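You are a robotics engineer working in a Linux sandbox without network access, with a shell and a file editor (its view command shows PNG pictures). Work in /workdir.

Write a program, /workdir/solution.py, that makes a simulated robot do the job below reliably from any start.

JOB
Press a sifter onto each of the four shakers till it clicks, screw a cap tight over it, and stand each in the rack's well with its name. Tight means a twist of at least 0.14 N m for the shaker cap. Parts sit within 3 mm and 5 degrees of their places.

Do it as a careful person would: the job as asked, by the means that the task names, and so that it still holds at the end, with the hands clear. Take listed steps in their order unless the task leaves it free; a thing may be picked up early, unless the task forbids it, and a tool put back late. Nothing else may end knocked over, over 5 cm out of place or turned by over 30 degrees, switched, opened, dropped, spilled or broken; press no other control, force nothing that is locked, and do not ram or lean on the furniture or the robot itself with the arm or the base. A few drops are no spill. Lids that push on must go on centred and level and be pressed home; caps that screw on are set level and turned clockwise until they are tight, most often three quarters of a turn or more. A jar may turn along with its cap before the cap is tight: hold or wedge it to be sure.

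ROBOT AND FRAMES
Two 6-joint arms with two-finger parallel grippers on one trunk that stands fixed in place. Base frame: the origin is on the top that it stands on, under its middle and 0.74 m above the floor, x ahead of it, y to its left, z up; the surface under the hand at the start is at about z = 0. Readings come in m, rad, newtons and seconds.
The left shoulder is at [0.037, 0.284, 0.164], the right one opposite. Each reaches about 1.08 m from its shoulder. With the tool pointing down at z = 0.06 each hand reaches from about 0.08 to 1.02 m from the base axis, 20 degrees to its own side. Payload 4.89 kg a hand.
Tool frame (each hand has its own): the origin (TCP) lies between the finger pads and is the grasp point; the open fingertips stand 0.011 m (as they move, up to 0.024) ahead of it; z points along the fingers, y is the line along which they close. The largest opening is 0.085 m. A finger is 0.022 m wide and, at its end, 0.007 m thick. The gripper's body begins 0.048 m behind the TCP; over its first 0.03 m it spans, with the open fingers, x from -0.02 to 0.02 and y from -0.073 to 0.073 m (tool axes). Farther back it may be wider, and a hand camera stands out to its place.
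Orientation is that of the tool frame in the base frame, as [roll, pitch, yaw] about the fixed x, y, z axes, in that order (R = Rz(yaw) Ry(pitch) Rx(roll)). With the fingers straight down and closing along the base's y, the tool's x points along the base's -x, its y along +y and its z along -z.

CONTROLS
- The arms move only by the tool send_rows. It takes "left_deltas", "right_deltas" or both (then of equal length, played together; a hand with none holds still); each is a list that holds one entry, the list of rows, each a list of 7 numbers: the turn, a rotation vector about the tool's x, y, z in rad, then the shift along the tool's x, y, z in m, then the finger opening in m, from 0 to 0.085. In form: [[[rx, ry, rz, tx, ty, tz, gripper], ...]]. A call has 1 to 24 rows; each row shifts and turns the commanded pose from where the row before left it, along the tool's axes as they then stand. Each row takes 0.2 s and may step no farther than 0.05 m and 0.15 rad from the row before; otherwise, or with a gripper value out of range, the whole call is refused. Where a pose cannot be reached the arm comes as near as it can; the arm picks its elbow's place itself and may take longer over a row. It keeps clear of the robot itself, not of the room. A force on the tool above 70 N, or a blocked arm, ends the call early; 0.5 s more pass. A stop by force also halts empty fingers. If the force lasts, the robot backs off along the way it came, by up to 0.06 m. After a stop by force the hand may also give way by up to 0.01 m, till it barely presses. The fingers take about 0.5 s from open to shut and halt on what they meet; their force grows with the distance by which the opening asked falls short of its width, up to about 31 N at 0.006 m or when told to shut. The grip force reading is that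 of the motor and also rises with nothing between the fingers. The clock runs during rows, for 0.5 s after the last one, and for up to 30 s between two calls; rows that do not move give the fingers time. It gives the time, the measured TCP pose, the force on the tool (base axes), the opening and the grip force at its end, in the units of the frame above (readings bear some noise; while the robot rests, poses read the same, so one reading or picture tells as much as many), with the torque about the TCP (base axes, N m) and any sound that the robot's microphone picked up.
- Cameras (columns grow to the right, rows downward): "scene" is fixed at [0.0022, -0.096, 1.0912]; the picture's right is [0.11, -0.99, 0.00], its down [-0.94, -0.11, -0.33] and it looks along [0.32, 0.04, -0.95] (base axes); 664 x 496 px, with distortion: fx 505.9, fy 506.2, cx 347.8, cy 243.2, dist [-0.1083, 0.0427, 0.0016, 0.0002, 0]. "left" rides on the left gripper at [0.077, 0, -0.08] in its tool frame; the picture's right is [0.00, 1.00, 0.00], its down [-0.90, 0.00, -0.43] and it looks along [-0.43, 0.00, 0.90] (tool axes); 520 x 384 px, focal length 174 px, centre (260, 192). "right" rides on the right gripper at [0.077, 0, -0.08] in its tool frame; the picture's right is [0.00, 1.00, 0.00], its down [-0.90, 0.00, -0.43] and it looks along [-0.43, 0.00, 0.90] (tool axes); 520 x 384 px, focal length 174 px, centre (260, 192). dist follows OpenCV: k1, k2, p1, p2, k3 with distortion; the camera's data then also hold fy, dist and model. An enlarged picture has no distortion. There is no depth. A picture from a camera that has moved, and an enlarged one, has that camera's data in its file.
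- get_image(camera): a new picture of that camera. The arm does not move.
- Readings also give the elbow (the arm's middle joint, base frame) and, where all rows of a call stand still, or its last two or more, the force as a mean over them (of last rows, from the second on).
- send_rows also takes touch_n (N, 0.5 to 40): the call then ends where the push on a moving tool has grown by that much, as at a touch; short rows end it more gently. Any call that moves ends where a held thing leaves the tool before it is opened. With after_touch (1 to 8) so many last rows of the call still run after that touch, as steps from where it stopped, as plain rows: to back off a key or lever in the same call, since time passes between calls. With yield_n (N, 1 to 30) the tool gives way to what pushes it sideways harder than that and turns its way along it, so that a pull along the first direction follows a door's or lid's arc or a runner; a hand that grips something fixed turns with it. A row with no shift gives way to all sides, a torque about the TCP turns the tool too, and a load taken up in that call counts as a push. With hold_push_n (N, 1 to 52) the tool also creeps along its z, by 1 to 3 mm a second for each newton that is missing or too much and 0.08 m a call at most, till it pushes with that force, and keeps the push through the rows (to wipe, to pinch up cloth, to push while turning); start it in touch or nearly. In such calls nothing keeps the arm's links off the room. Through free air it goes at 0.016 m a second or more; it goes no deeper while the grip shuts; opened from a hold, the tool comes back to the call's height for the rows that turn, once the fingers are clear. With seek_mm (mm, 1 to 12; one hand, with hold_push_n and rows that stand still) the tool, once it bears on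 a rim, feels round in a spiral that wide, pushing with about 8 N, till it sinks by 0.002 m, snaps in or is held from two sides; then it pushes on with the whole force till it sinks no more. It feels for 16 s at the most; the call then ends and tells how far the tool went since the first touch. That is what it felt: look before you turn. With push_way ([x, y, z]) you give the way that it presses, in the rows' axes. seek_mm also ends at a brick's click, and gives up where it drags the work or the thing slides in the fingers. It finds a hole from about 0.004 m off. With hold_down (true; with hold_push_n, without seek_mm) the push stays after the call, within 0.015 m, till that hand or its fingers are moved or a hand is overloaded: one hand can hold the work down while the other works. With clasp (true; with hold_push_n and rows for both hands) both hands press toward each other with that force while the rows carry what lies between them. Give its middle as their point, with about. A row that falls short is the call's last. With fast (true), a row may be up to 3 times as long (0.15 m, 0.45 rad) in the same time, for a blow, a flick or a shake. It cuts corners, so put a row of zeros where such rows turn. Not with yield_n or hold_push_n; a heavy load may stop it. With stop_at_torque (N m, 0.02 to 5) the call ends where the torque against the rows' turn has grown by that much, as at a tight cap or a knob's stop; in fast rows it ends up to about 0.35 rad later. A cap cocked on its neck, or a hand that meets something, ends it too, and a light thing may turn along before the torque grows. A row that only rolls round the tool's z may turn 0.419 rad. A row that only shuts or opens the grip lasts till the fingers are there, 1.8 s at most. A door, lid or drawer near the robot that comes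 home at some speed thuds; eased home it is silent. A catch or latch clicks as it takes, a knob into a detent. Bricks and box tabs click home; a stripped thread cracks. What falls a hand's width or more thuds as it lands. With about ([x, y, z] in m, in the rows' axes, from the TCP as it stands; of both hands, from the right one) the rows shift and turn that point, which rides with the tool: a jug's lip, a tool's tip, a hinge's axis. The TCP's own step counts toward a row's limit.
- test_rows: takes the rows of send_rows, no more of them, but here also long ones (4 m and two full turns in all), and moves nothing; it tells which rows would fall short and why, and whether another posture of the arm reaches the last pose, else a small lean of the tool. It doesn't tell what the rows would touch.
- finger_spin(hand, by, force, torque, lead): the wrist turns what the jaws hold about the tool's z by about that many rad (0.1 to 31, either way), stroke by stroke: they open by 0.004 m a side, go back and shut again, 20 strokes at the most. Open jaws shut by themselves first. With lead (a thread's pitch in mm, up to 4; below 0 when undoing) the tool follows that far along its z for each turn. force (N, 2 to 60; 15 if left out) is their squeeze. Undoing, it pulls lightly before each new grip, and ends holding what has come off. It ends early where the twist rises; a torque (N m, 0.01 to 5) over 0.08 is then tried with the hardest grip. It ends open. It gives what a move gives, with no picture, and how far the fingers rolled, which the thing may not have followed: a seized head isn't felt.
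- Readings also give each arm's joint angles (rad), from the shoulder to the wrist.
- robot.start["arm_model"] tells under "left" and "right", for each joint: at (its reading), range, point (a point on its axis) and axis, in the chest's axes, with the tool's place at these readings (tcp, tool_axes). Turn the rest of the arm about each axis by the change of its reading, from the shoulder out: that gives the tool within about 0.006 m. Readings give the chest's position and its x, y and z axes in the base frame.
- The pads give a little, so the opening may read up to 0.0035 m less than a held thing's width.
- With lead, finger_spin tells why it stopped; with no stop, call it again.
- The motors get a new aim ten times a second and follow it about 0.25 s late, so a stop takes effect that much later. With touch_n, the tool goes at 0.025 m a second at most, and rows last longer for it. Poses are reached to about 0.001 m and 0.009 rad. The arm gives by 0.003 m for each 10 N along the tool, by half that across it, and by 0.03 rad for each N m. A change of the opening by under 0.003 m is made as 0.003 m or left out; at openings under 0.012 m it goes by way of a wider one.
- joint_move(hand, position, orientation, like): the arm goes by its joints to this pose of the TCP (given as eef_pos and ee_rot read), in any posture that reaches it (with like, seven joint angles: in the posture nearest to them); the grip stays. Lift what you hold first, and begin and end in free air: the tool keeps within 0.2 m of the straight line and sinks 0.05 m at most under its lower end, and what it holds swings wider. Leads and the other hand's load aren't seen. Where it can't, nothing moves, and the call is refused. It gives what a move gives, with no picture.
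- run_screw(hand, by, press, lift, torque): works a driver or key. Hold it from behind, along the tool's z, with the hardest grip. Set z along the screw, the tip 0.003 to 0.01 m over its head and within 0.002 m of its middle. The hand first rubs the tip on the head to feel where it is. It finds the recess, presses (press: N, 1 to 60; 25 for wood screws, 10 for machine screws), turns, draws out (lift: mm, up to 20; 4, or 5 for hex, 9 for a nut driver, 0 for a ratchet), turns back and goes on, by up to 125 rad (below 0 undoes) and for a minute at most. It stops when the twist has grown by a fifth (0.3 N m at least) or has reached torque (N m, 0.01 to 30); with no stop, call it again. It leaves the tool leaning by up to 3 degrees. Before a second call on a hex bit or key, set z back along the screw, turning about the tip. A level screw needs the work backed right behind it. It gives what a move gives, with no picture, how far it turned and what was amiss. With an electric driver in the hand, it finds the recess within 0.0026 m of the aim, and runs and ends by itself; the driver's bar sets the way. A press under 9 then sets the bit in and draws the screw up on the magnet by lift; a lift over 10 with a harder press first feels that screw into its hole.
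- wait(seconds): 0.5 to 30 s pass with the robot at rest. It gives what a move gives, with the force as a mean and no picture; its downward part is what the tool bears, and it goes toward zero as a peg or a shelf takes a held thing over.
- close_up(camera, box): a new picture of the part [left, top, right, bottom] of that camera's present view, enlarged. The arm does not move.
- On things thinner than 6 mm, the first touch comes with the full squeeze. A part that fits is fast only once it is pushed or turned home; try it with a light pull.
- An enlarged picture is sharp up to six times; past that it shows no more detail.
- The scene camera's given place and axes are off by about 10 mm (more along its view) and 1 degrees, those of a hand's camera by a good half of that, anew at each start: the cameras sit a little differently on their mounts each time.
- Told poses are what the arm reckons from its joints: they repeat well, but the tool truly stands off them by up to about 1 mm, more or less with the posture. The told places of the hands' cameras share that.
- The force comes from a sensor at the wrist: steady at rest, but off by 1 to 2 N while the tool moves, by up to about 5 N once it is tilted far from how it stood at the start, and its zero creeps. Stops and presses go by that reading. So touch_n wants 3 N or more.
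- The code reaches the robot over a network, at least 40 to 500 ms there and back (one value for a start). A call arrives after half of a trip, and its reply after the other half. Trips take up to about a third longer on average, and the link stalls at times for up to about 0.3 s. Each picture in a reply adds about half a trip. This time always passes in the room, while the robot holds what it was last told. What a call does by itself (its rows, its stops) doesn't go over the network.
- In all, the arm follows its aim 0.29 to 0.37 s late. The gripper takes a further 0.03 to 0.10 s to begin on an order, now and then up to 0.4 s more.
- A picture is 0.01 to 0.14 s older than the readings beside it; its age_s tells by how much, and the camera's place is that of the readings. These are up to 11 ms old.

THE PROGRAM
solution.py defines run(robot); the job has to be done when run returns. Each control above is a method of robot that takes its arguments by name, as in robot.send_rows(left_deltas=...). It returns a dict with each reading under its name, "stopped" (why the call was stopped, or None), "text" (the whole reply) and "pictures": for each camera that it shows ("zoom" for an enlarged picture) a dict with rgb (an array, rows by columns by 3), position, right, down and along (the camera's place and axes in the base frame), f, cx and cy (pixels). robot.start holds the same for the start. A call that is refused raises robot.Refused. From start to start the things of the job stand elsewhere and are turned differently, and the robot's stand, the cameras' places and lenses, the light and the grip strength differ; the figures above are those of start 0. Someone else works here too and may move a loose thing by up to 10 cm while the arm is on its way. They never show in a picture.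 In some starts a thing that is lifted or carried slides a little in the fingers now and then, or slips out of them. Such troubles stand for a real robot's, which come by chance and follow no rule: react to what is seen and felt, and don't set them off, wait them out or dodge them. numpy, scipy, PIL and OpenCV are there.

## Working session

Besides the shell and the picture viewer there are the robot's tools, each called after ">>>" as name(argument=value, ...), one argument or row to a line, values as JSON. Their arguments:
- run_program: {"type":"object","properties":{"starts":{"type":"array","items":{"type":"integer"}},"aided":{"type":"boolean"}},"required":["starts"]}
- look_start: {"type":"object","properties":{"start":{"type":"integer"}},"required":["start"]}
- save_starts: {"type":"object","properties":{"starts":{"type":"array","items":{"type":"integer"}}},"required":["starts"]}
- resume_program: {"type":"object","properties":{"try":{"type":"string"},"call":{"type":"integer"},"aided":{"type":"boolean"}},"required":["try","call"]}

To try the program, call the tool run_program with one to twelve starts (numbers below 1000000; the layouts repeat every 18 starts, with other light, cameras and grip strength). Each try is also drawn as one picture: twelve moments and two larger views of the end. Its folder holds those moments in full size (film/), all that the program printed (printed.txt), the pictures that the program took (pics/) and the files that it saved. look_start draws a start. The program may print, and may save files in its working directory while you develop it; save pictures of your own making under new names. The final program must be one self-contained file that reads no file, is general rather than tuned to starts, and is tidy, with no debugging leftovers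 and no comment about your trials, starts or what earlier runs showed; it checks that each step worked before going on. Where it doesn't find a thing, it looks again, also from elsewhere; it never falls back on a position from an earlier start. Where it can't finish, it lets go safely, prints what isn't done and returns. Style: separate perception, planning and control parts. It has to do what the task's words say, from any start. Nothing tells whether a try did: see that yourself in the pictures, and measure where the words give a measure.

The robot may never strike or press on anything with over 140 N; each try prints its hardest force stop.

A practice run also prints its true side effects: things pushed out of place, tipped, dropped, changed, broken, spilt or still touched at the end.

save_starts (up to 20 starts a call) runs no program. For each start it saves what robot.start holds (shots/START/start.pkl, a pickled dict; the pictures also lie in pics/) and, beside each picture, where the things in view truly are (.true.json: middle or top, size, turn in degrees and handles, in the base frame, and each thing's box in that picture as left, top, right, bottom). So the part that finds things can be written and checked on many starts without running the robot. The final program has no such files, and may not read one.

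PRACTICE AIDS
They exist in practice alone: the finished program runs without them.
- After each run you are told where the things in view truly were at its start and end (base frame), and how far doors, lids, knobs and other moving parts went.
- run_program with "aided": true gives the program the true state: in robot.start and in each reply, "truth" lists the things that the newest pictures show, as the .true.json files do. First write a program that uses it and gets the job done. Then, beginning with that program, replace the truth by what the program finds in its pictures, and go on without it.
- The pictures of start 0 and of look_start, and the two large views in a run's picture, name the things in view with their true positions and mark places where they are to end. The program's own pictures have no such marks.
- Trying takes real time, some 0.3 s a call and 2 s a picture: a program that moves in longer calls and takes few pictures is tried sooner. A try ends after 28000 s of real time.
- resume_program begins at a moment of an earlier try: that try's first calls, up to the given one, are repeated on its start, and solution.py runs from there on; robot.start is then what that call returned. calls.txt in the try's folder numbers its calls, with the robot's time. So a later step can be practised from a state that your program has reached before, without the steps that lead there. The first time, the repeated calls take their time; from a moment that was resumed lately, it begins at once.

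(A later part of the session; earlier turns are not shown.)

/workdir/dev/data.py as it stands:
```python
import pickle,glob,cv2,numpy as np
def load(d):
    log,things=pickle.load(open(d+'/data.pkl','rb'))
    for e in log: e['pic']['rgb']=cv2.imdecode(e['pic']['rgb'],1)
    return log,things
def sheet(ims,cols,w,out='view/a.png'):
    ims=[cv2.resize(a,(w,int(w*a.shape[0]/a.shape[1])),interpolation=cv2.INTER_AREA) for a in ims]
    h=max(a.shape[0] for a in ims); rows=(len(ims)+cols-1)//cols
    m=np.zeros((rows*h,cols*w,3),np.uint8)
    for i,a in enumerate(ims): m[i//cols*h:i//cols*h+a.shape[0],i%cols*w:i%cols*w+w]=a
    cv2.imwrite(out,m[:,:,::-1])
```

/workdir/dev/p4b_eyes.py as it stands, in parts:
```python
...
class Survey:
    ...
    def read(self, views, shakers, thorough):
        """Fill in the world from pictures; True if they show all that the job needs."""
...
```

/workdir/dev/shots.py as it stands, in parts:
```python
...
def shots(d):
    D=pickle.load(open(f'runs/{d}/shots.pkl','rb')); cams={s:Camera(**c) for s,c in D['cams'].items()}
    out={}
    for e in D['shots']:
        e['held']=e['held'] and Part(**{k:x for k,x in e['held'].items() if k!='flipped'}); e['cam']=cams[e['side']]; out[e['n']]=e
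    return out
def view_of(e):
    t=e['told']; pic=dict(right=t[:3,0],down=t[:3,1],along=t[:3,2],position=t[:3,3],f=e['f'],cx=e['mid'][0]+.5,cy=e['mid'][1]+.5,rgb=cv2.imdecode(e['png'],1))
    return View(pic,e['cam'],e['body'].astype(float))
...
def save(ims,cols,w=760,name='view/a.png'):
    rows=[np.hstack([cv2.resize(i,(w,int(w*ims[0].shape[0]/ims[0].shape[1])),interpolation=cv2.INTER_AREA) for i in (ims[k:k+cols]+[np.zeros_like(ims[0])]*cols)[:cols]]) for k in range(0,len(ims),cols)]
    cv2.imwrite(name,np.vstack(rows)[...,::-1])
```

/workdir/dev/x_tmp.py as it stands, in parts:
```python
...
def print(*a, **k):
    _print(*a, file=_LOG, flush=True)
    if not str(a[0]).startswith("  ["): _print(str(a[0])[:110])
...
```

```bash
cd /workdir; cat dev/shots.py; cat dev/p2c_find.py
```

```text
import sys; sys.path.insert(0,'/workdir/dev')
from lab import *
def shots(d):
    D=pickle.load(open(f'runs/{d}/shots.pkl','rb')); cams={s:Camera(**c) for s,c in D['cams'].items()}
    out={}
    for e in D['shots']:
        e['held']=e['held'] and Part(**{k:x for k,x in e['held'].items() if k!='flipped'}); e['cam']=cams[e['side']]; out[e['n']]=e
    return out
def view_of(e):
    t=e['told']; pic=dict(right=t[:3,0],down=t[:3,1],along=t[:3,2],position=t[:3,3],f=e['f'],cx=e['mid'][0]+.5,cy=e['mid'][1]+.5,rgb=cv2.imdecode(e['png'],1))
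    return View(pic,e['cam'],e['body'].astype(float))
def overlay(v,part,k=2,col=(255,0,255),im=None):
    shape=SHAPES[" ".join([part.kind,*part.fitted[-1:]])]; pose=part.pose
    pts=apply(pose,shape.outline(apply(np.linalg.inv(pose),v.eye))[:,:3]); pts=pts[v.shows(v.project(pts))]
    return draw(v,pts,col,im,k)
def gamma(v,g=.55):
    v.rgb=255*(v.rgb/255)**g; return v
def save(ims,cols,w=760,name='view/a.png'):
    rows=[np.hstack([cv2.resize(i,(w,int(w*ims[0].shape[0]/ims[0].shape[1])),interpolation=cv2.INTER_AREA) for i in (ims[k:k+cols]+[np.zeros_like(ims[0])]*cols)[:cols]]) for k in range(0,len(ims),cols)]
    cv2.imwrite(name,np.vstack(rows)[...,::-1])


def patch(points, normal=UP):
    points = np.asarray(points)[:, :3]
    return np.hstack([points, np.broadcast_to(normal, points.shape)])


def band(radius, *heights):
    points = np.vstack([ring(radius, height, 12) for height in heights])
    return patch(points, unit(points[:, :3] * [1, 1, 0]))


def disc(height, *radii, centre=(0, 0)):
    return patch(np.vstack([ring(radius, height, 8, centre) for radius in radii]))


def looks_of(part):
    """The patches of a part's surface, each with its tint and its weight."""
    if part.kind == "sifter" and part.lying:
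        return [(np.vstack([band(0.019, 0.002, 0.008), disc(0.010, 0.015)]), "white", 1)]
    if part.kind == "sifter":
        return [(disc(0.010, 0.004, 0.009), "holes", 1), (disc(0.010, 0.0135, 0.017), "white", 1)]
    if part.kind == "cap":
        return [(disc(0.023, 0.007, 0.014, 0.020), "dark", 1)]
    label, filling = COLOURS[part.name]
    neck = (band(0.0225, 0.068, 0.080), "dark", 0.3) if "cap" in part.fitted else (band(0.018, 0.065, 0.076), "white", 1)
    return [(band(0.021, 0.007, 0.017), filling, 0.5), (band(0.022, 0.024, 0.030, 0.047), label, 1), neck]


TAG_PATCHES = [patch(rectangle(tag, (0.008, 0.024), RACK[2], 2)) for tag in TAGS]
RACK_LOOKS = [(np.vstack(TAG_PATCHES), "tag", 1),
              (np.vstack([disc(RACK[2], 0.017, centre=well) for well in WELLS]), "well", 1)]
BOARD_LOOKS = [(patch(rectangle((0, 0), (0.117, 0.142), BOARD, 8)), "board", 1),
               (patch(rectangle((0, 0), (0.137, 0.162), 0, 8)), "wood", 1)]
PANEL = turn([0, LEAFLET_LEAN, 0])
LEAFLET_LOOKS = [(patch(np.vstack([stroke((0, -0.205, 0.005), (0, 0.205, 0.005), 16)]
                                  + [stroke((0, y, 0), (0, y, 0.12), 6) for y in (-0.205, 0.205)])[:, :3] @ PANEL.T),
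                  "white", 1),
                 (patch(np.vstack([stroke((-0.008, -0.205, 0), (-0.008, 0.205, 0), 16)]
                                  + [stroke((0, y, 0), (0.04, y, 0), 4) for y in (-0.235, 0.235)])), "wood", 0.5)]


def match(looks, poses, views):
    """For each pose, how well the pictures show the patches' tints there (0 to 1)."""
    result = np.zeros(len(poses))
    for surface, tint, importance in looks:
        points = carried(poses, surface)
        normals = np.einsum("nij,pj->npi", poses[:, :3, :3], surface[:, 3:])
        hits, seen = np.zeros(len(poses)), np.full(len(poses), 0.01 * len(surface))
        for view in views:
            if view.shows(view.project(points[::23])).any():
                pixels = view.project(points)
                weight = np.maximum(np.sum(normals * unit(view.eye - points), -1) - 0.15, 0) * view.shows(pixels)
                hits += np.sum(weight * likeness(sample(view.tone, pixels), tint), 1)
                seen += weight.sum(1)
        result += importance * np.log(hits / seen + 0.02)
    return np.exp(result / sum(importance for _, _, importance in looks))


def scatter(poses, shift, steps, spins=(0,)):
    """Copies of poses, shifted over a level grid and turned about the vertical."""
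    line = np.linspace(-shift, shift, steps)
    shifts = np.array(list(itertools.product(line, line, [0])))
    spun = np.array([frame(turn(UP * spin) @ pose[:3, :3], pose[:3, 3]) for pose in poses for spin in spins])
    result = np.repeat(spun, len(shifts), 0)
    result[:, :3, 3] += np.tile(shifts, (len(spun), 1))
    return result


def best_match(looks, poses, views, step, spin=0.0):
    """The best of the poses, improved on two finer grids, and its match."""
    for _ in range(3):
        scores = match(looks, poses, views)
        best = poses[scores.argmax()]
        poses = scatter([best], step * 0.7, 5, (-spin / 2, 0, spin / 2) if spin else (0,))
        step, spin = step / 2, spin / 2
    return best, scores.max()


def blobs(views, world, tint, height, area, apart=0.025, most=12):
    """Places at a height above the table where patches of a tint show, the largest first."""
    found, margin = [], 0.05 if tint == "white" else -0.03
    for view in views:
        ground = view.at_height(view.cells, height)
        mask = (likeness(sample(view.tone, view.cells), tint) > 0.5) & ~view.hidden & world.on_table(ground, margin)
        labels, count = ndimage.label(mask, np.ones((3, 3)))
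        cell = (4 * (view.eye[2] - height) / view.focal) ** 2
        for index in np.flatnonzero(np.bincount(labels.ravel(), minlength=1)[1:] * cell > area) + 1:
            found.append((np.sum(labels == index) * cell, np.median(ground[labels == index], 0) * [1, 1, 0]))
    places = []
    for _, place in sorted(found, key=lambda blob: -blob[0]):
        if all(np.linalg.norm(place - other) > apart for other in places):
            places.append(place)
    return places[:most]


def find_leaflet(views):
    starts = [frame(position=(x, y, 0)) for x in np.arange(0.38, 0.62, 0.008) for y in np.arange(-0.26, 0.26, 0.02)]
    pose, score = best_match(LEAFLET_LOOKS, scatter(starts, 0, 1, np.linspace(-0.12, 0.12, 7)), views, 0.015, 0.04)
    return leaflet_box(pose) if score > 0.3 else None


def regions(views, tints, area):
    """The connected stretches of the table's plane that show the tints, each as its points, largest first."""
    points = np.stack(np.meshgrid(np.arange(-0.2, 0.9, 0.005), np.arange(-0.9, 0.9, 0.005), [0]), -1)[:, :, 0]
    hits, seen = np.zeros(points.shape[:2]), np.zeros(points.shape[:2])
    for view in views:
        pixels = view.project(points)
        tone, shown = sample(view.tone, pixels), view.shows(pixels)
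        hits += shown * np.max([likeness(tone, tint) for tint in tints], 0)
        seen += shown
    labels, count = ndimage.label(ndimage.binary_opening(hits > 0.3 * seen + 0.1, iterations=2))
    stretches = [points[labels == index + 1] for index in range(count)]
    return sorted((stretch for stretch in stretches if len(stretch) * 0.005 ** 2 > area), key=len, reverse=True)


def find_table(views):
    """The near, far, right and left edges of the table's top, or None."""
    for top in regions(views, ("wood", "board"), 0.3):
        return (*np.percentile(top[:, 0], [0.3, 99.8]), *np.percentile(top[:, 1], [0.2, 99.8]))
    return None


def find_boards(views):
    boards = []
    for stretch in regions(views, ("board",), 0.015):
        starts = scatter([frame(position=stretch.mean(0))], 0.075, 11, np.arange(18) * math.pi / 18)
        pose, score = best_match(BOARD_LOOKS, starts, views, 0.015, math.pi / 18)
        if score > 0.45 and all(board.outside(pose[:3, 3]) > 0 for board in boards):
            pose, _ = fit(SHAPES["board"], pose, views, leeway(0.005, spin=0.03), 0.008)
            boards.append(Box(pose, np.array([0.25, 0.30, BOARD])))
    return boards


def find_rack(views, world):
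    """The rack's pose or None. Once its wells have names, it is known by its tags alone."""
    looks = [(tag, COLOURS[name][0], 1) for tag, name in zip(TAG_PATCHES, world.wells) if name != "pepper"] or RACK_LOOKS
    starts = [frame(turn(UP * yaw), place - turn(UP * yaw) @ (tag * [1, 1, 0]))
              for place in blobs(views, world, "tag", RACK[2], 0.0002, most=10)
              for tag in TAGS for yaw in np.arange(48) * math.pi / 24]
    if not starts:
        return None
    pose, score = best_match(looks, np.array(starts), views, 0.015, math.pi / 24)
    return pose if score > 0.25 else None


def name_wells(views, rack):
    shown = {name: [match([(tag, label, 1)], rack[None], views)[0] for tag in TAG_PATCHES]
             for name, (label, _) in COLOURS.items()}
    return max(itertools.permutations(COLOURS), key=lambda names: sum(shown[name][k] for k, name in enumerate(names)))


def calibrate(camera, views, rack):
    """Correct a camera's place from views of the rack, the near ones first; gives the misfit that remains."""
    marks = np.vstack([WELLS, TAGS])

    def misfits(change):
        camera.error = change[:6]
        points = apply(displaced(rack, np.array([change[6], change[7], 0, 0, 0, change[8]])), marks)
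        return np.concatenate([((view.project(points) - pixels) / view.focal * view.eye[2])[shown].ravel()
                               for view, pixels, shown in sightings])

    for reach, highest, ways in ((0.016, 0.32, leeway(0.01, 0.008, 0.015, 0.05)), (0.008, 1, leeway(0.004, 0.003, 0.008, 0.02)),
                                 (0.003, 1, leeway(0.002, 0.002, 0.005, 0.01))):
        sightings = []
        for view in (view for view in views if view.eye[2] < highest):
            pose, strength = fit(SHAPES["rack"], rack, [view], ways, reach)
            pixels = view.project(apply(pose, marks))
            if strength > 0.15 and view.shows(pixels).sum() >= 4:
                sightings.append((view, pixels, view.shows(pixels)))
        if len(sightings) < 2:
            return math.inf
        start = np.append(camera.error, [0, 0, 0])
        for loss in ("soft_l1", "cauchy"):
            start = least_squares(lambda change: np.append(misfits(change) / 0.0004, change[:6] / ([0.01] * 3 + [0.02] * 3)),
                                  start, loss=loss, x_scale=0.01).x
        misfit = np.percentile(np.abs(misfits(start)), 75)
        rack = displaced(rack, np.array([start[6], start[7], 0, 0, 0, start[8]]))
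    return misfit if len(sightings) >= 4 else math.inf


def hide_part(views, part):
    corners = np.vstack([ring(part.radius + 0.003, height, 12)[:, :3]
                         for height in (0, np.linalg.norm(part.top - part.foot) + 0.001)])
    for view in views:
        view.hide(apply(part.pose, corners))


def set_down(part, axis, ground, eye):
    """The part turned to an axis and moved along the line of sight till it touches the ground."""
    height = ground + part.height / 2 * abs(axis[2]) + part.radius * math.hypot(*axis[:2])
    centre = part.centre + (eye - part.centre) * (height - part.centre[2]) / (eye[2] - part.centre[2])
    return replace(part, centre=centre, axis=axis)


def fit_part(part, views, ways, reach):
    """The best fit of a part near where it is, and its edges' strength. A sifter's holes show only when it is upright."""
    tries = [(shape_of(part), 0, 1.0)]
    if "sifter" in (part.kind, *part.fitted[-1:]):
        tries = [(shape_of(part), spin, 1.0) for spin in np.arange(4) * math.pi / 12]
    if part.kind == "sifter":
        tries = [(SHAPES["sifter wall"], 0, 0.85)] + tries * (not part.lying)
    ways, results = np.vstack([ways, [0, 0, 0, *(0.3 * part.axis)]]), []
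    for shape, spin, trust in tries:
        pose, strength = fit(shape, part.pose @ frame(turn(UP * spin)), views, ways, reach)
        results.append((part.placed(pose), trust * strength))
    return max(results, key=lambda result: result[1])


def resting_axes(part, thorough):
    """The ways in which a part may rest, and how far each is trusted; if thorough, discs may stand on edge too."""
    if thorough and part.kind != "shaker":
        return [(UP, 1.0)] + [(heading(yaw), 0.85) for yaw in np.arange(8) * math.pi / 8]
    return [(way * unit(part.axis * [1, 1, 0]), 1.0) for way in (1, -1)] if part.lying else [(UP, 1.0)]


def measure(part, views, world, reach, thorough):
    """A part's exact pose and the strength of its edges: level on table or board, or leaning on a board's edge."""
    views = [view for view in views if view.shows(view.project(part.centre))]
    if not views:
        return part, 0.0
    eye = views[0].eye if len(views) == 1 else part.centre + UP
    edge = world.off_boards(part.centre)
    near_edge = abs(edge) < part.radius + 0.012
    grounds = (0, BOARD) if near_edge else (world.ground(part.centre),)
    results = []
    for (axis, trust), ground in itertools.product(resting_axes(part, thorough), grounds):
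        ways = leeway(0.004) if axis[2] else leeway(0.004, 0.001, 0.02, 0.15)
        level, strength = fit_part(set_down(part, axis, ground, eye), views, ways, reach)
        clear = world.off_boards(level.centre)
        stable = clear < 0.003 if ground else clear > part.radius - 0.003
        results.append((level, trust * strength * (1 if stable else 0.8)))
    if near_edge and (part.kind != "shaker" or not part.lying):
        away = unit([world.off_boards(part.centre + step) - edge for step in np.eye(3) * 1e-4])
        for tilt in (0.26, 0.42):
            start = set_down(part, UP * math.cos(tilt) + away * math.sin(tilt), 0, eye)
            leaning, strength = fit_part(start, views, leeway(0.004, 0.002, 0.08), reach)
            if leaning.tilt > 0.15 and -0.008 < world.off_boards(leaning.centre) < part.radius + 0.008:
                results.append((set_down(leaning, leaning.axis, 0, eye), 0.95 * strength))
    return max(results, key=lambda result: result[1])


def shows_inside(part, view):
    """Whether a sifter or cap has its open side toward the eye: then the inner edge of its wall shows."""
    wall, within = (edge_scores(ring(BORE[part.kind] - inset, part.height, 96), part.pose[None], view, 0.0005)[0]
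                    for inset in (0, 0.004))
    return bool(wall - within > 0.07)


def peaks(scores, count):
    """The flat indices of the highest local peaks of a grid of scores."""
    return np.argsort(-np.where(scores == ndimage.maximum_filter(scores, 3), scores, 0).ravel())[:count]


def inspect(part, view, world):
    """A part as one close picture shows it on the table, where it was or pushed aside, and the strength of its edges."""
    poses = scatter([part.pose], 0.03, 41)
    lines = shape_of(part, holes=False).outline(apply(np.linalg.inv(part.pose), view.eye))
    scores = edge_scores(lines, poses, view, 0.001) * (np.linalg.norm(poses[:, :3, 3] - part.foot, axis=1) < 0.03)
    results = [measure(part, [view], world, reach, thorough=True) for reach in (0.008, 0.025)]
    results += [measure(part.placed(pose), [view], world, 0.003, thorough=False)
                for pose in poses[peaks(scores.reshape(41, 41), 6)]]
    found, strength = max(results, key=lambda result: result[1])
    return replace(found, flipped=part.kind != "shaker" and not found.lying and shows_inside(found, view)), strength


def measure_held(part, view, tool):
    """The pose of a held part in the tool frame and the strength of its edges.

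    The part can slide along the pads and swing between them; it counts as slid only where that fits clearly better.
    A bare shaker's glass shows too little to tell a swing from a slide.
    """
    def fitted(pose, spread):
        for _ in range(2):
            pose, strength = fit(shape, pose, [view], axes * np.array(spread)[:, None], 0.0012)
        return pose, strength

    axes = np.kron(np.eye(2), tool[:3, :3].T)[[0, 2, 1, 3, 4, 5]]
    shape, known = shape_of(part, holes=False), tool @ part.pose
    lines = shape.outline(apply(np.linalg.inv(known), view.eye))
    slides = np.linspace(-0.012, 0.012, 25)
    glass = part.kind == "shaker" and "cap" not in part.fitted
    swings = [0] if glass else np.linspace(-0.2, 0.2, 15 if part.kind == "shaker" else 7)
    poses = np.array([frame(turn([0, swing, 0]), part.centre) @ shifted(part.pose, -part.centre) for swing in swings])
    poses = np.repeat(poses, len(slides) ** 2, 0)
    poses[:, :3, 3] += np.tile(list(itertools.product(slides, [0], slides)), (len(swings), 1))
    scores = edge_scores(lines, tool @ poses, view, 0.0007).reshape(len(swings), len(slides), -1)
    results = [fitted(known, (0.0008, 0.0002, 0.0004, 0.004, 0.012, 0.004))]
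    results += [fitted(pose, (0.002, 0.002, 0.0007, 0.008, 0.008 if glass else 0.05, 0.008))
                for pose in (known, *tool @ poses[peaks(scores, 8)])]
    scores = edge_scores(lines, np.array([pose for pose, _ in results]), view, 0.0004)
    scores -= [0.2 * angle_between(pose[:3, 2], known[:3, 2]) + 0.03 * (index > 0) for index, (pose, _) in enumerate(results)]
    pose, strength = results[scores.argmax()]
    return part.placed(np.linalg.inv(tool) @ pose), strength


def find_shaker(views, world, shaker):
    """Where a shaker with a given name and fittings stands or lies, and how well it matches."""
    looks, results = looks_of(shaker), [(None, 0.0)]
    for place in blobs(views, world, COLOURS[shaker.name][0], 0.04, 0.00004, most=5):
        ground = UP * world.ground(place)
        standing = scatter([frame(position=place + ground)], 0.036, 13)
        standing[:, 2, 3] = world.ground(standing[:, :3, 3])
        results.append(best_match(looks, standing, views, 0.006))
        lying = [Part("shaker", place + ground + UP * shaker.radius, heading(yaw)).pose
                 for yaw in np.arange(24) * math.pi / 12]
        results.append(best_match(looks, scatter(lying, 0.016, 5), views, 0.008, math.pi / 12))
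    pose, score = max(results, key=lambda result: result[1])
    return (shaker.placed(pose) if score else None), score


def find_discs(views, world, kind, on_edge=False):
    """The sifters or the caps in the pictures, the clearest first."""
    models = [Part(kind, UP * HEIGHT[kind] / 2, UP)]
    if on_edge:
        models = [Part(kind, UP * RADIUS[kind], heading(yaw)) for yaw in np.arange(12) * math.pi / 6]
    tint, area = ("dark", 0.0003) if kind == "cap" else ("white", 0.00015) if on_edge else ("holes", 0.00008)
    model, found = models[0], []
    for _ in range(2):
        results = []
        for place in blobs(views, world, tint, 2 * model.centre[2] + BOARD / 2, area, apart=0.015):
            starts = scatter([shifted(other.pose, place) for other in models], 0.025, 11)
            starts[:, 2, 3] += world.ground(starts[:, :3, 3])
            results.append(best_match(looks_of(model), starts, views, 0.005))
        for pose, score in sorted(results, key=lambda result: -result[1]):
            part = model.placed(pose)
            if (score > 0.4 and world.on_table(part.centre) and world.leaflet[0].distance(part.centre) > 0.005
                    and world.rack.outside(part.centre) > 0.003
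                    and all(np.linalg.norm(part.centre - other.centre) > 0.03 for other in found)):
                found.append(part)
                hide_part(views, part)
    return found


def find_racked(views, world, shaker):
    """The shaker as it stands in its well, if its cap shows there and no other shaker's label; else None."""
    part = shaker.standing(world.well(shaker.name))
    scores = {name: match([(band(0.022, 0.029, 0.047), label, 1)], part.pose[None], views)[0]
              for name, (label, _) in COLOURS.items()}
    lid = match([(disc(part.height + sum(RISE.values()), 0.007, 0.014, 0.019), "dark", 1)], part.pose[None], views)[0]
    return part if lid > 0.4 and scores[shaker.name] > max(scores.values()) - 0.06 else None


def find_parts(views, world, shakers, thorough):
    """All the shakers, caps and sifters that the pictures show; if thorough, also discs that stand on edge."""
    racked = [part for part in (find_racked(views, world, shaker) for shaker in shakers if "cap" in shaker.fitted) if part]
    for view in views:
        view.hide(world.rack.corners(0.002))
    for part in racked:
        hide_part(views, part)
    loose = []
    guesses = [(find_shaker(views, world, shaker), shaker) for shaker in shakers
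               if all(part.name != shaker.name for part in racked)]
    for (part, score), shaker in sorted(guesses, key=lambda guess: -guess[0][1]):
        if part and any(np.linalg.norm(part.centre - other.centre) < 0.04 for other in loose):
            part, score = find_shaker(views, world, shaker)
        if score > 0.2:
            loose.append(part)
            hide_part(views, part)
    loose += find_discs(views, world, "cap") + find_discs(views, world, "sifter")
    if thorough:
        loose += find_discs(views, world, "sifter", on_edge=True)
    for view in views:
        view.unmask()
    measured = [measure(part, views, world, 0.012, thorough) for part in loose]
    return racked + [part for part, strength in measured if part.kind == "shaker" or strength > 0.2]
```

View /workdir/runs/026_start58/film.png

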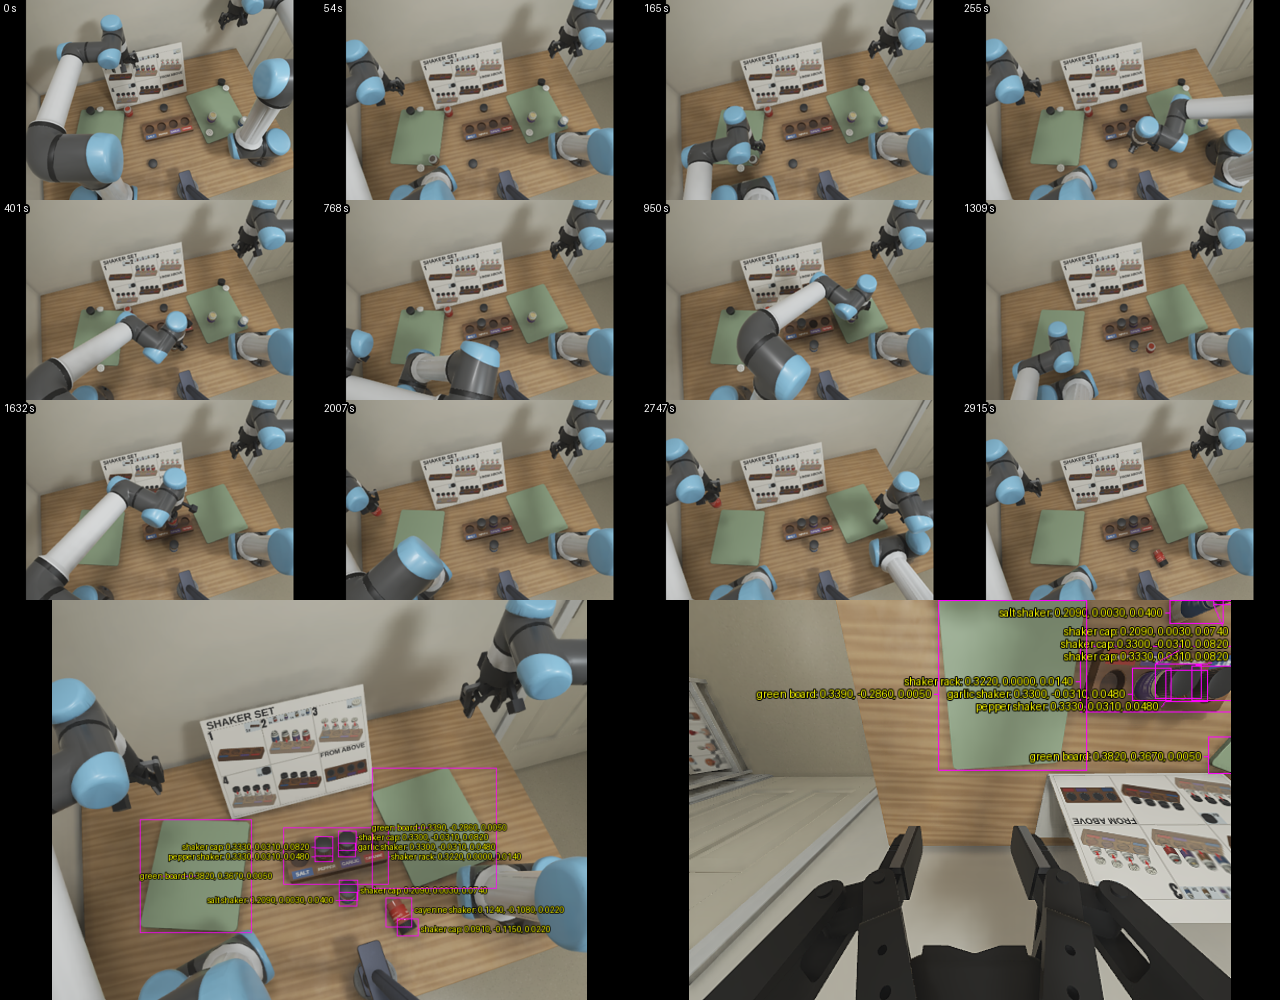

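```bash
cd /workdir; sed -n 1,151p dev/p2a_view.py; cat dev/lab.py
```

```text
# ============================================================================
# Perception
# ============================================================================

# Surfaces as log brightness, red over green and blue over green, relative to the table's wood: mean and spread.
TINTS = {
    "wood": ((0, 0, 0), (1.0, 0.06, 0.08)),
    "board": ((0.1, -0.30, 0.09), (1.0, 0.07, 0.08)),
    "well": ((-0.55, -0.02, 0.09), (0.45, 0.10, 0.12)),
    "white": ((0.45, -0.19, 0.22), (0.5, 0.07, 0.11)),
    "dark": ((-0.6, -0.18, 0.25), (0.6, 0.09, 0.12)),
    "blue": ((-0.1, -0.43, 0.56), (1.0, 0.17, 0.20)),
    "purple": ((-0.1, -0.01, 0.64), (1.0, 0.12, 0.24)),
    "red": ((-0.2, 0.54, 0.12), (1.0, 0.38, 0.14)),
    "brown": ((-0.25, 0.12, -0.17), (0.6, 0.07, 0.10)),
    "cream": ((0.1, -0.11, 0), (0.7, 0.07, 0.08)),
    "grey": ((-0.3, -0.12, 0.15), (0.5, 0.08, 0.09)),
}
# Label and filling of each shaker; the rack's tags have the labels' colours.
COLOURS = {"salt": ("blue", "white"), "pepper": ("brown", "grey"),
           "garlic": ("purple", "cream"), "cayenne": ("red", "red")}


@dataclass
class Camera:
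    """A hand camera: how it sits off its told place, and how the table's wood looks to it."""

    error: np.ndarray = field(default_factory=lambda: np.zeros(6))
    wood: np.ndarray = None


def nudge(change):
    return frame(turn(change[3:]), change[:3])


def sample(image, pixels):
    flat = pixels.reshape(-1, pixels.shape[-2], 2).astype(np.float32)
    values = cv2.remap(image, flat, None, cv2.INTER_LINEAR, borderMode=cv2.BORDER_REPLICATE)
    return values.reshape(pixels.shape[:-1] + image.shape[2:])


def tone_of(rgb):
    level = np.log(rgb + 6)
    return np.stack([level.mean(-1), level[..., 0] - level[..., 1], level[..., 2] - level[..., 1]], -1)


def likeness(tone, tint, loose=1.0):
    """How well tones match a tint, from 0 to 1."""
    if tint == "holes":
        return tone[..., 3]
    if tint == "tag":
        return np.max([likeness(tone, label) for label in ("blue", "purple", "red")], 0)
    mean, spread = np.float32(TINTS[tint])
    return 1 / (1 + np.sum(np.square((tone[..., :3] - mean) / (spread * loose)), -1) ** 3)


class View:
    """One picture of a hand camera. Its masks have one cell for 4 by 4 pixels."""

    def __init__(self, picture, camera, body):
        self.camera = camera
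        self.told = frame(np.column_stack([picture[key] for key in ("right", "down", "along")]), picture["position"])
        self.focal, self.middle = picture["f"], np.array([picture["cx"], picture["cy"]]) - 0.5
        self.rgb = picture["rgb"].astype(np.float32)
        self.size = np.array(self.rgb.shape[1::-1])
        self.cells = np.stack(np.meshgrid(*(np.arange(1.5, size, 4) for size in self.size)), -1)
        self.body = body
        self.unmask()

    def unmask(self):
        """Hide only what the robot covers."""
        self.robot = self.hidden = self.covered(self.body)

    @property
    def pose(self):
        return self.told @ nudge(self.camera.error)

    @property
    def eye(self):
        return self.pose[:3, 3]

    def tone(self):
        """Tones with the colour cast and the shadows taken out; the fourth channel marks small holes in white."""
        rgb = cv2.GaussianBlur(self.rgb, (0, 0), 0.8)
        tone = tone_of(rgb) - self.camera.wood
        sunlit_wood = (rgb[..., 0] > 250) & (rgb[..., 2] < rgb[..., 1] - 30)
        tone[sunlit_wood] = tone[sunlit_wood] * [1, 0, 0]
        coarse = sample(tone, self.cells)
        light, known = np.zeros_like(coarse), np.zeros_like(coarse)
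        for tint in ("wood", "board"):
            ground = (likeness(coarse, tint, 1.8) > 0.5) & ~self.robot
            light[ground], known[ground] = coarse[ground] - TINTS[tint][0], 1
        blur = 0.025 * self.focal / self.eye[2] / 4
        light, known = (ndimage.gaussian_filter(layer, (blur, blur, 0)) for layer in (light, known))
        tone -= cv2.resize(light / (known + 0.04), tuple(self.size))
        width = 2 * round(0.0045 * self.focal / self.eye[2]) + 1
        sharp = tone_of(self.rgb)[..., 0]
        closed = cv2.morphologyEx(sharp, cv2.MORPH_CLOSE, cv2.getStructuringElement(cv2.MORPH_ELLIPSE, (width, width)))
        pits = np.clip((closed - sharp - 0.08) / 0.15, 0, 1) * likeness(cv2.blur(tone, (width, width)), "white", 1.2)
        return np.dstack([tone, np.clip(cv2.blur(pits, (width, width)) * 12, 0, 1)]).astype(np.float32)

    def project(self, points):
        pose = self.pose
        local = (points - pose[:3, 3]) @ pose[:3, :3]
        return self.focal * local[..., :2] / np.maximum(local[..., 2:], 1e-3) + self.middle

    def rays(self, pixels):
        flat = (pixels - self.middle) / self.focal
        return unit(np.concatenate([flat, np.ones_like(flat[..., :1])], -1)) @ self.pose[:3, :3].T

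    def at_height(self, pixels, height):
        rays = self.rays(pixels)
        return self.eye + rays * (height - self.eye[2]) / np.minimum(rays[..., 2:], -1e-3)

    def covered(self, spheres):
        offset = spheres[:, :3] - self.eye
        distance = np.linalg.norm(offset, axis=1)
        apart = distance > spheres[:, 3] + 0.004
        edge = np.sqrt(1 - (spheres[apart, 3] / distance[apart]) ** 2)
        return (self.rays(self.cells) @ unit(offset[apart]).T > edge).any(-1)

    def hide(self, corners):
        """Mask out a convex thing, given by points round it."""
        pose = self.pose
        corners = np.linspace(corners[:, None], corners[None], 9).reshape(-1, 3)
        corners = corners[(corners - pose[:3, 3]) @ pose[:3, 2] > 0.02]
        if len(corners) > 2:
            hull = cv2.convexHull(np.rint((self.project(corners) - 1.5) / 4).astype(np.int32))
            self.hidden = cv2.fillConvexPoly(self.hidden.astype(np.uint8), hull, 1) > 0

    def shows(self, pixels):
        inside = np.all((pixels > 1) & (pixels < self.size - 2), -1)
        cells = (np.clip(pixels, 0, self.size - 1) // 4).astype(int)
        return inside & ~self.hidden[cells[..., 1], cells[..., 0]]


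def wood_tone(views):
    """The commonest warm tone on the table."""
    tones = []
    for view in views:
        ground = view.at_height(view.cells, 0)
        middle = (np.abs(ground[..., 0] - 0.25) < 0.25) & (np.abs(ground[..., 1]) < 0.5) & ~view.robot
        tones.append(tone_of(sample(view.rgb, view.cells))[middle])
    tones = np.vstack(tones)
    warmth = tones[:, 1] - tones[:, 2]
    wood = np.median(tones[warmth > np.median(warmth)], 0)
    for _ in range(3):
        wood = np.median(tones[likeness(tones - wood, "wood") > 0.3], 0)
    return wood
import sys,glob,pickle,os,time
os.chdir('/workdir')
for f in ['p0_head','p1_model','p2a_view','p2b_edges','p2c_find','p3_plan']:
    if os.path.exists(f'dev/{f}.py'): exec(compile(open(f'dev/{f}.py').read(),f,'exec'))
exec(open('dev/exp_common.py').read().split('def show')[0])
from data import load,sheet
KIN={s:Kinematics(s,MODEL[s],np.array([0,0,0.164])) for s in SIDES}
DIRS=sorted(glob.glob('runs/01[0-2]_*'),key=lambda d:int(d.split('start')[1]))
def dirof(n): return glob.glob(f'runs/01[0-2]_start{n}')[0]
def tpart(t):
    kind={'sifter':'sifter','shaker cap':'cap'}.get(t['name'],'shaker')
    return Part(kind,np.array(t['centre'],float),UP.copy(),t['name'].split()[0] if kind=='shaker' else '')
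def draw(view,pts,col=(255,0,255),im=None,k=1):
    im=cv2.resize(view.rgb.astype(np.uint8),None,fx=k,fy=k,interpolation=cv2.INTER_CUBIC) if im is None else im
    for u in view.project(np.reshape(pts,(-1,3))):
        if np.abs(u).max()<3000: cv2.circle(im,tuple(int(round((c*k+(k-1)/2)*16)) for c in u),12,col,-1,cv2.LINE_AA,4)
    return im
def body(e):
    out=[]
    for s in SIDES:
        pose,links=KIN[s].forward(e['joints'][s]); h=hand_spheres(0.085)
        out.append(np.column_stack([apply(pose[0],h[:,:3]),h[:,3]+0.002]))
        for (a,b),r in zip(links[0],Kinematics.LINK_RADII):
            n=2+int(np.linalg.norm(b-a)/0.03); out.append(np.column_stack([np.linspace(a,b,n),np.full(n,r+0.01)]))
    for (a,b),r in zip(POLE,POLE_RADII):
        n=2+int(np.linalg.norm(b-a)/0.02); out.append(np.column_stack([np.linspace(a,b,n),np.full(n,r+0.008)]))
    return np.vstack(out)
def getset(d,cal=True):
    log,things=load(d)
    cams={s:Camera() for s in SIDES}
    if cal and os.path.exists('dev/cal.pkl'):
        c=pickle.load(open('dev/cal.pkl','rb'))
        for s in SIDES: cams[s].error=c[d,s].copy()
    for e in log: e['view']=View(e['pic'],cams[e['side']],body(e))
    return log,things,cams
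if os.path.exists('dev/p3b_choose.py'): exec(compile(open('dev/p3b_choose.py').read(),'p3b','exec'))
def true_world(d):
    log,things=pickle.load(open(d+'/data.pkl','rb')); AX=pickle.load(open('dev/axes.pkl','rb')); W=World(); seen=set()
    for t in things:
        c=np.array(t['centre']); yaw=math.radians(t['yaw'])
        if t['name']=='green board': W.boards.append(Box(frame(turn(UP*yaw),c*[1,1,0]),np.array(t['size'])))
        elif t['name']=='shaker rack': W.rack=Box(frame(turn(UP*(yaw+math.pi/2)),c*[1,1,0]),RACK); W.wells=tuple(COLOURS)
        elif t['name']=='leaflet':
            W.leaflet=[leaflet_box(frame(turn(UP*(yaw+math.pi/2)),c*[1,1,0]-.0965*heading(yaw+math.pi/2)))]; W.far=c[0]+.11; W.left=c[1]+.635; W.right=c[1]-.635; W.near=c[0]+.12-.8; W.walls=(W.far,W.left)
    for t in things:
        if t['size'][0]>.1: continue
        p=tpart(t)
        if p.name in seen or (p.kind=='cap' and sum(q.kind=='cap' for q in W.parts)==4): continue
        if p.name: seen.add(p.name)
        if t['tilt']>80: p.axis=AX[d,p.name]
        elif t['tilt']>1:
            e=W.off_boards(p.centre); away=unit([W.off_boards(p.centre+s)-e for s in np.eye(3)*1e-4]); a=math.radians(t['tilt']); p.axis=UP*math.cos(a)+away*math.sin(a)
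        W.parts.append(p)
    return W
```

```bash
cd /workdir; cat > /tmp/a.py <<'EOF'
exec(open('dev/shots.py').read())
S=shots('026_start58'); ks=sorted(S); print(ks[:50])
ims=[view_of(S[k]).rgb.astype(np.uint8) for k in ks[:16]]
save(ims,4,400)
EOF
python3 /tmp/a.py
```

```text
[5, 6, 8, 9, 11, 12, 14, 15, 17, 18, 20, 21, 23, 24, 26, 27, 29, 30, 32, 33, 35, 36, 38, 39, 41, 42, 44, 45, 47, 48, 50, 51, 54, 56, 58, 60, 62, 67, 70, 72, 74, 76, 79, 88, 96, 105, 107, 108, 118, 121]
```

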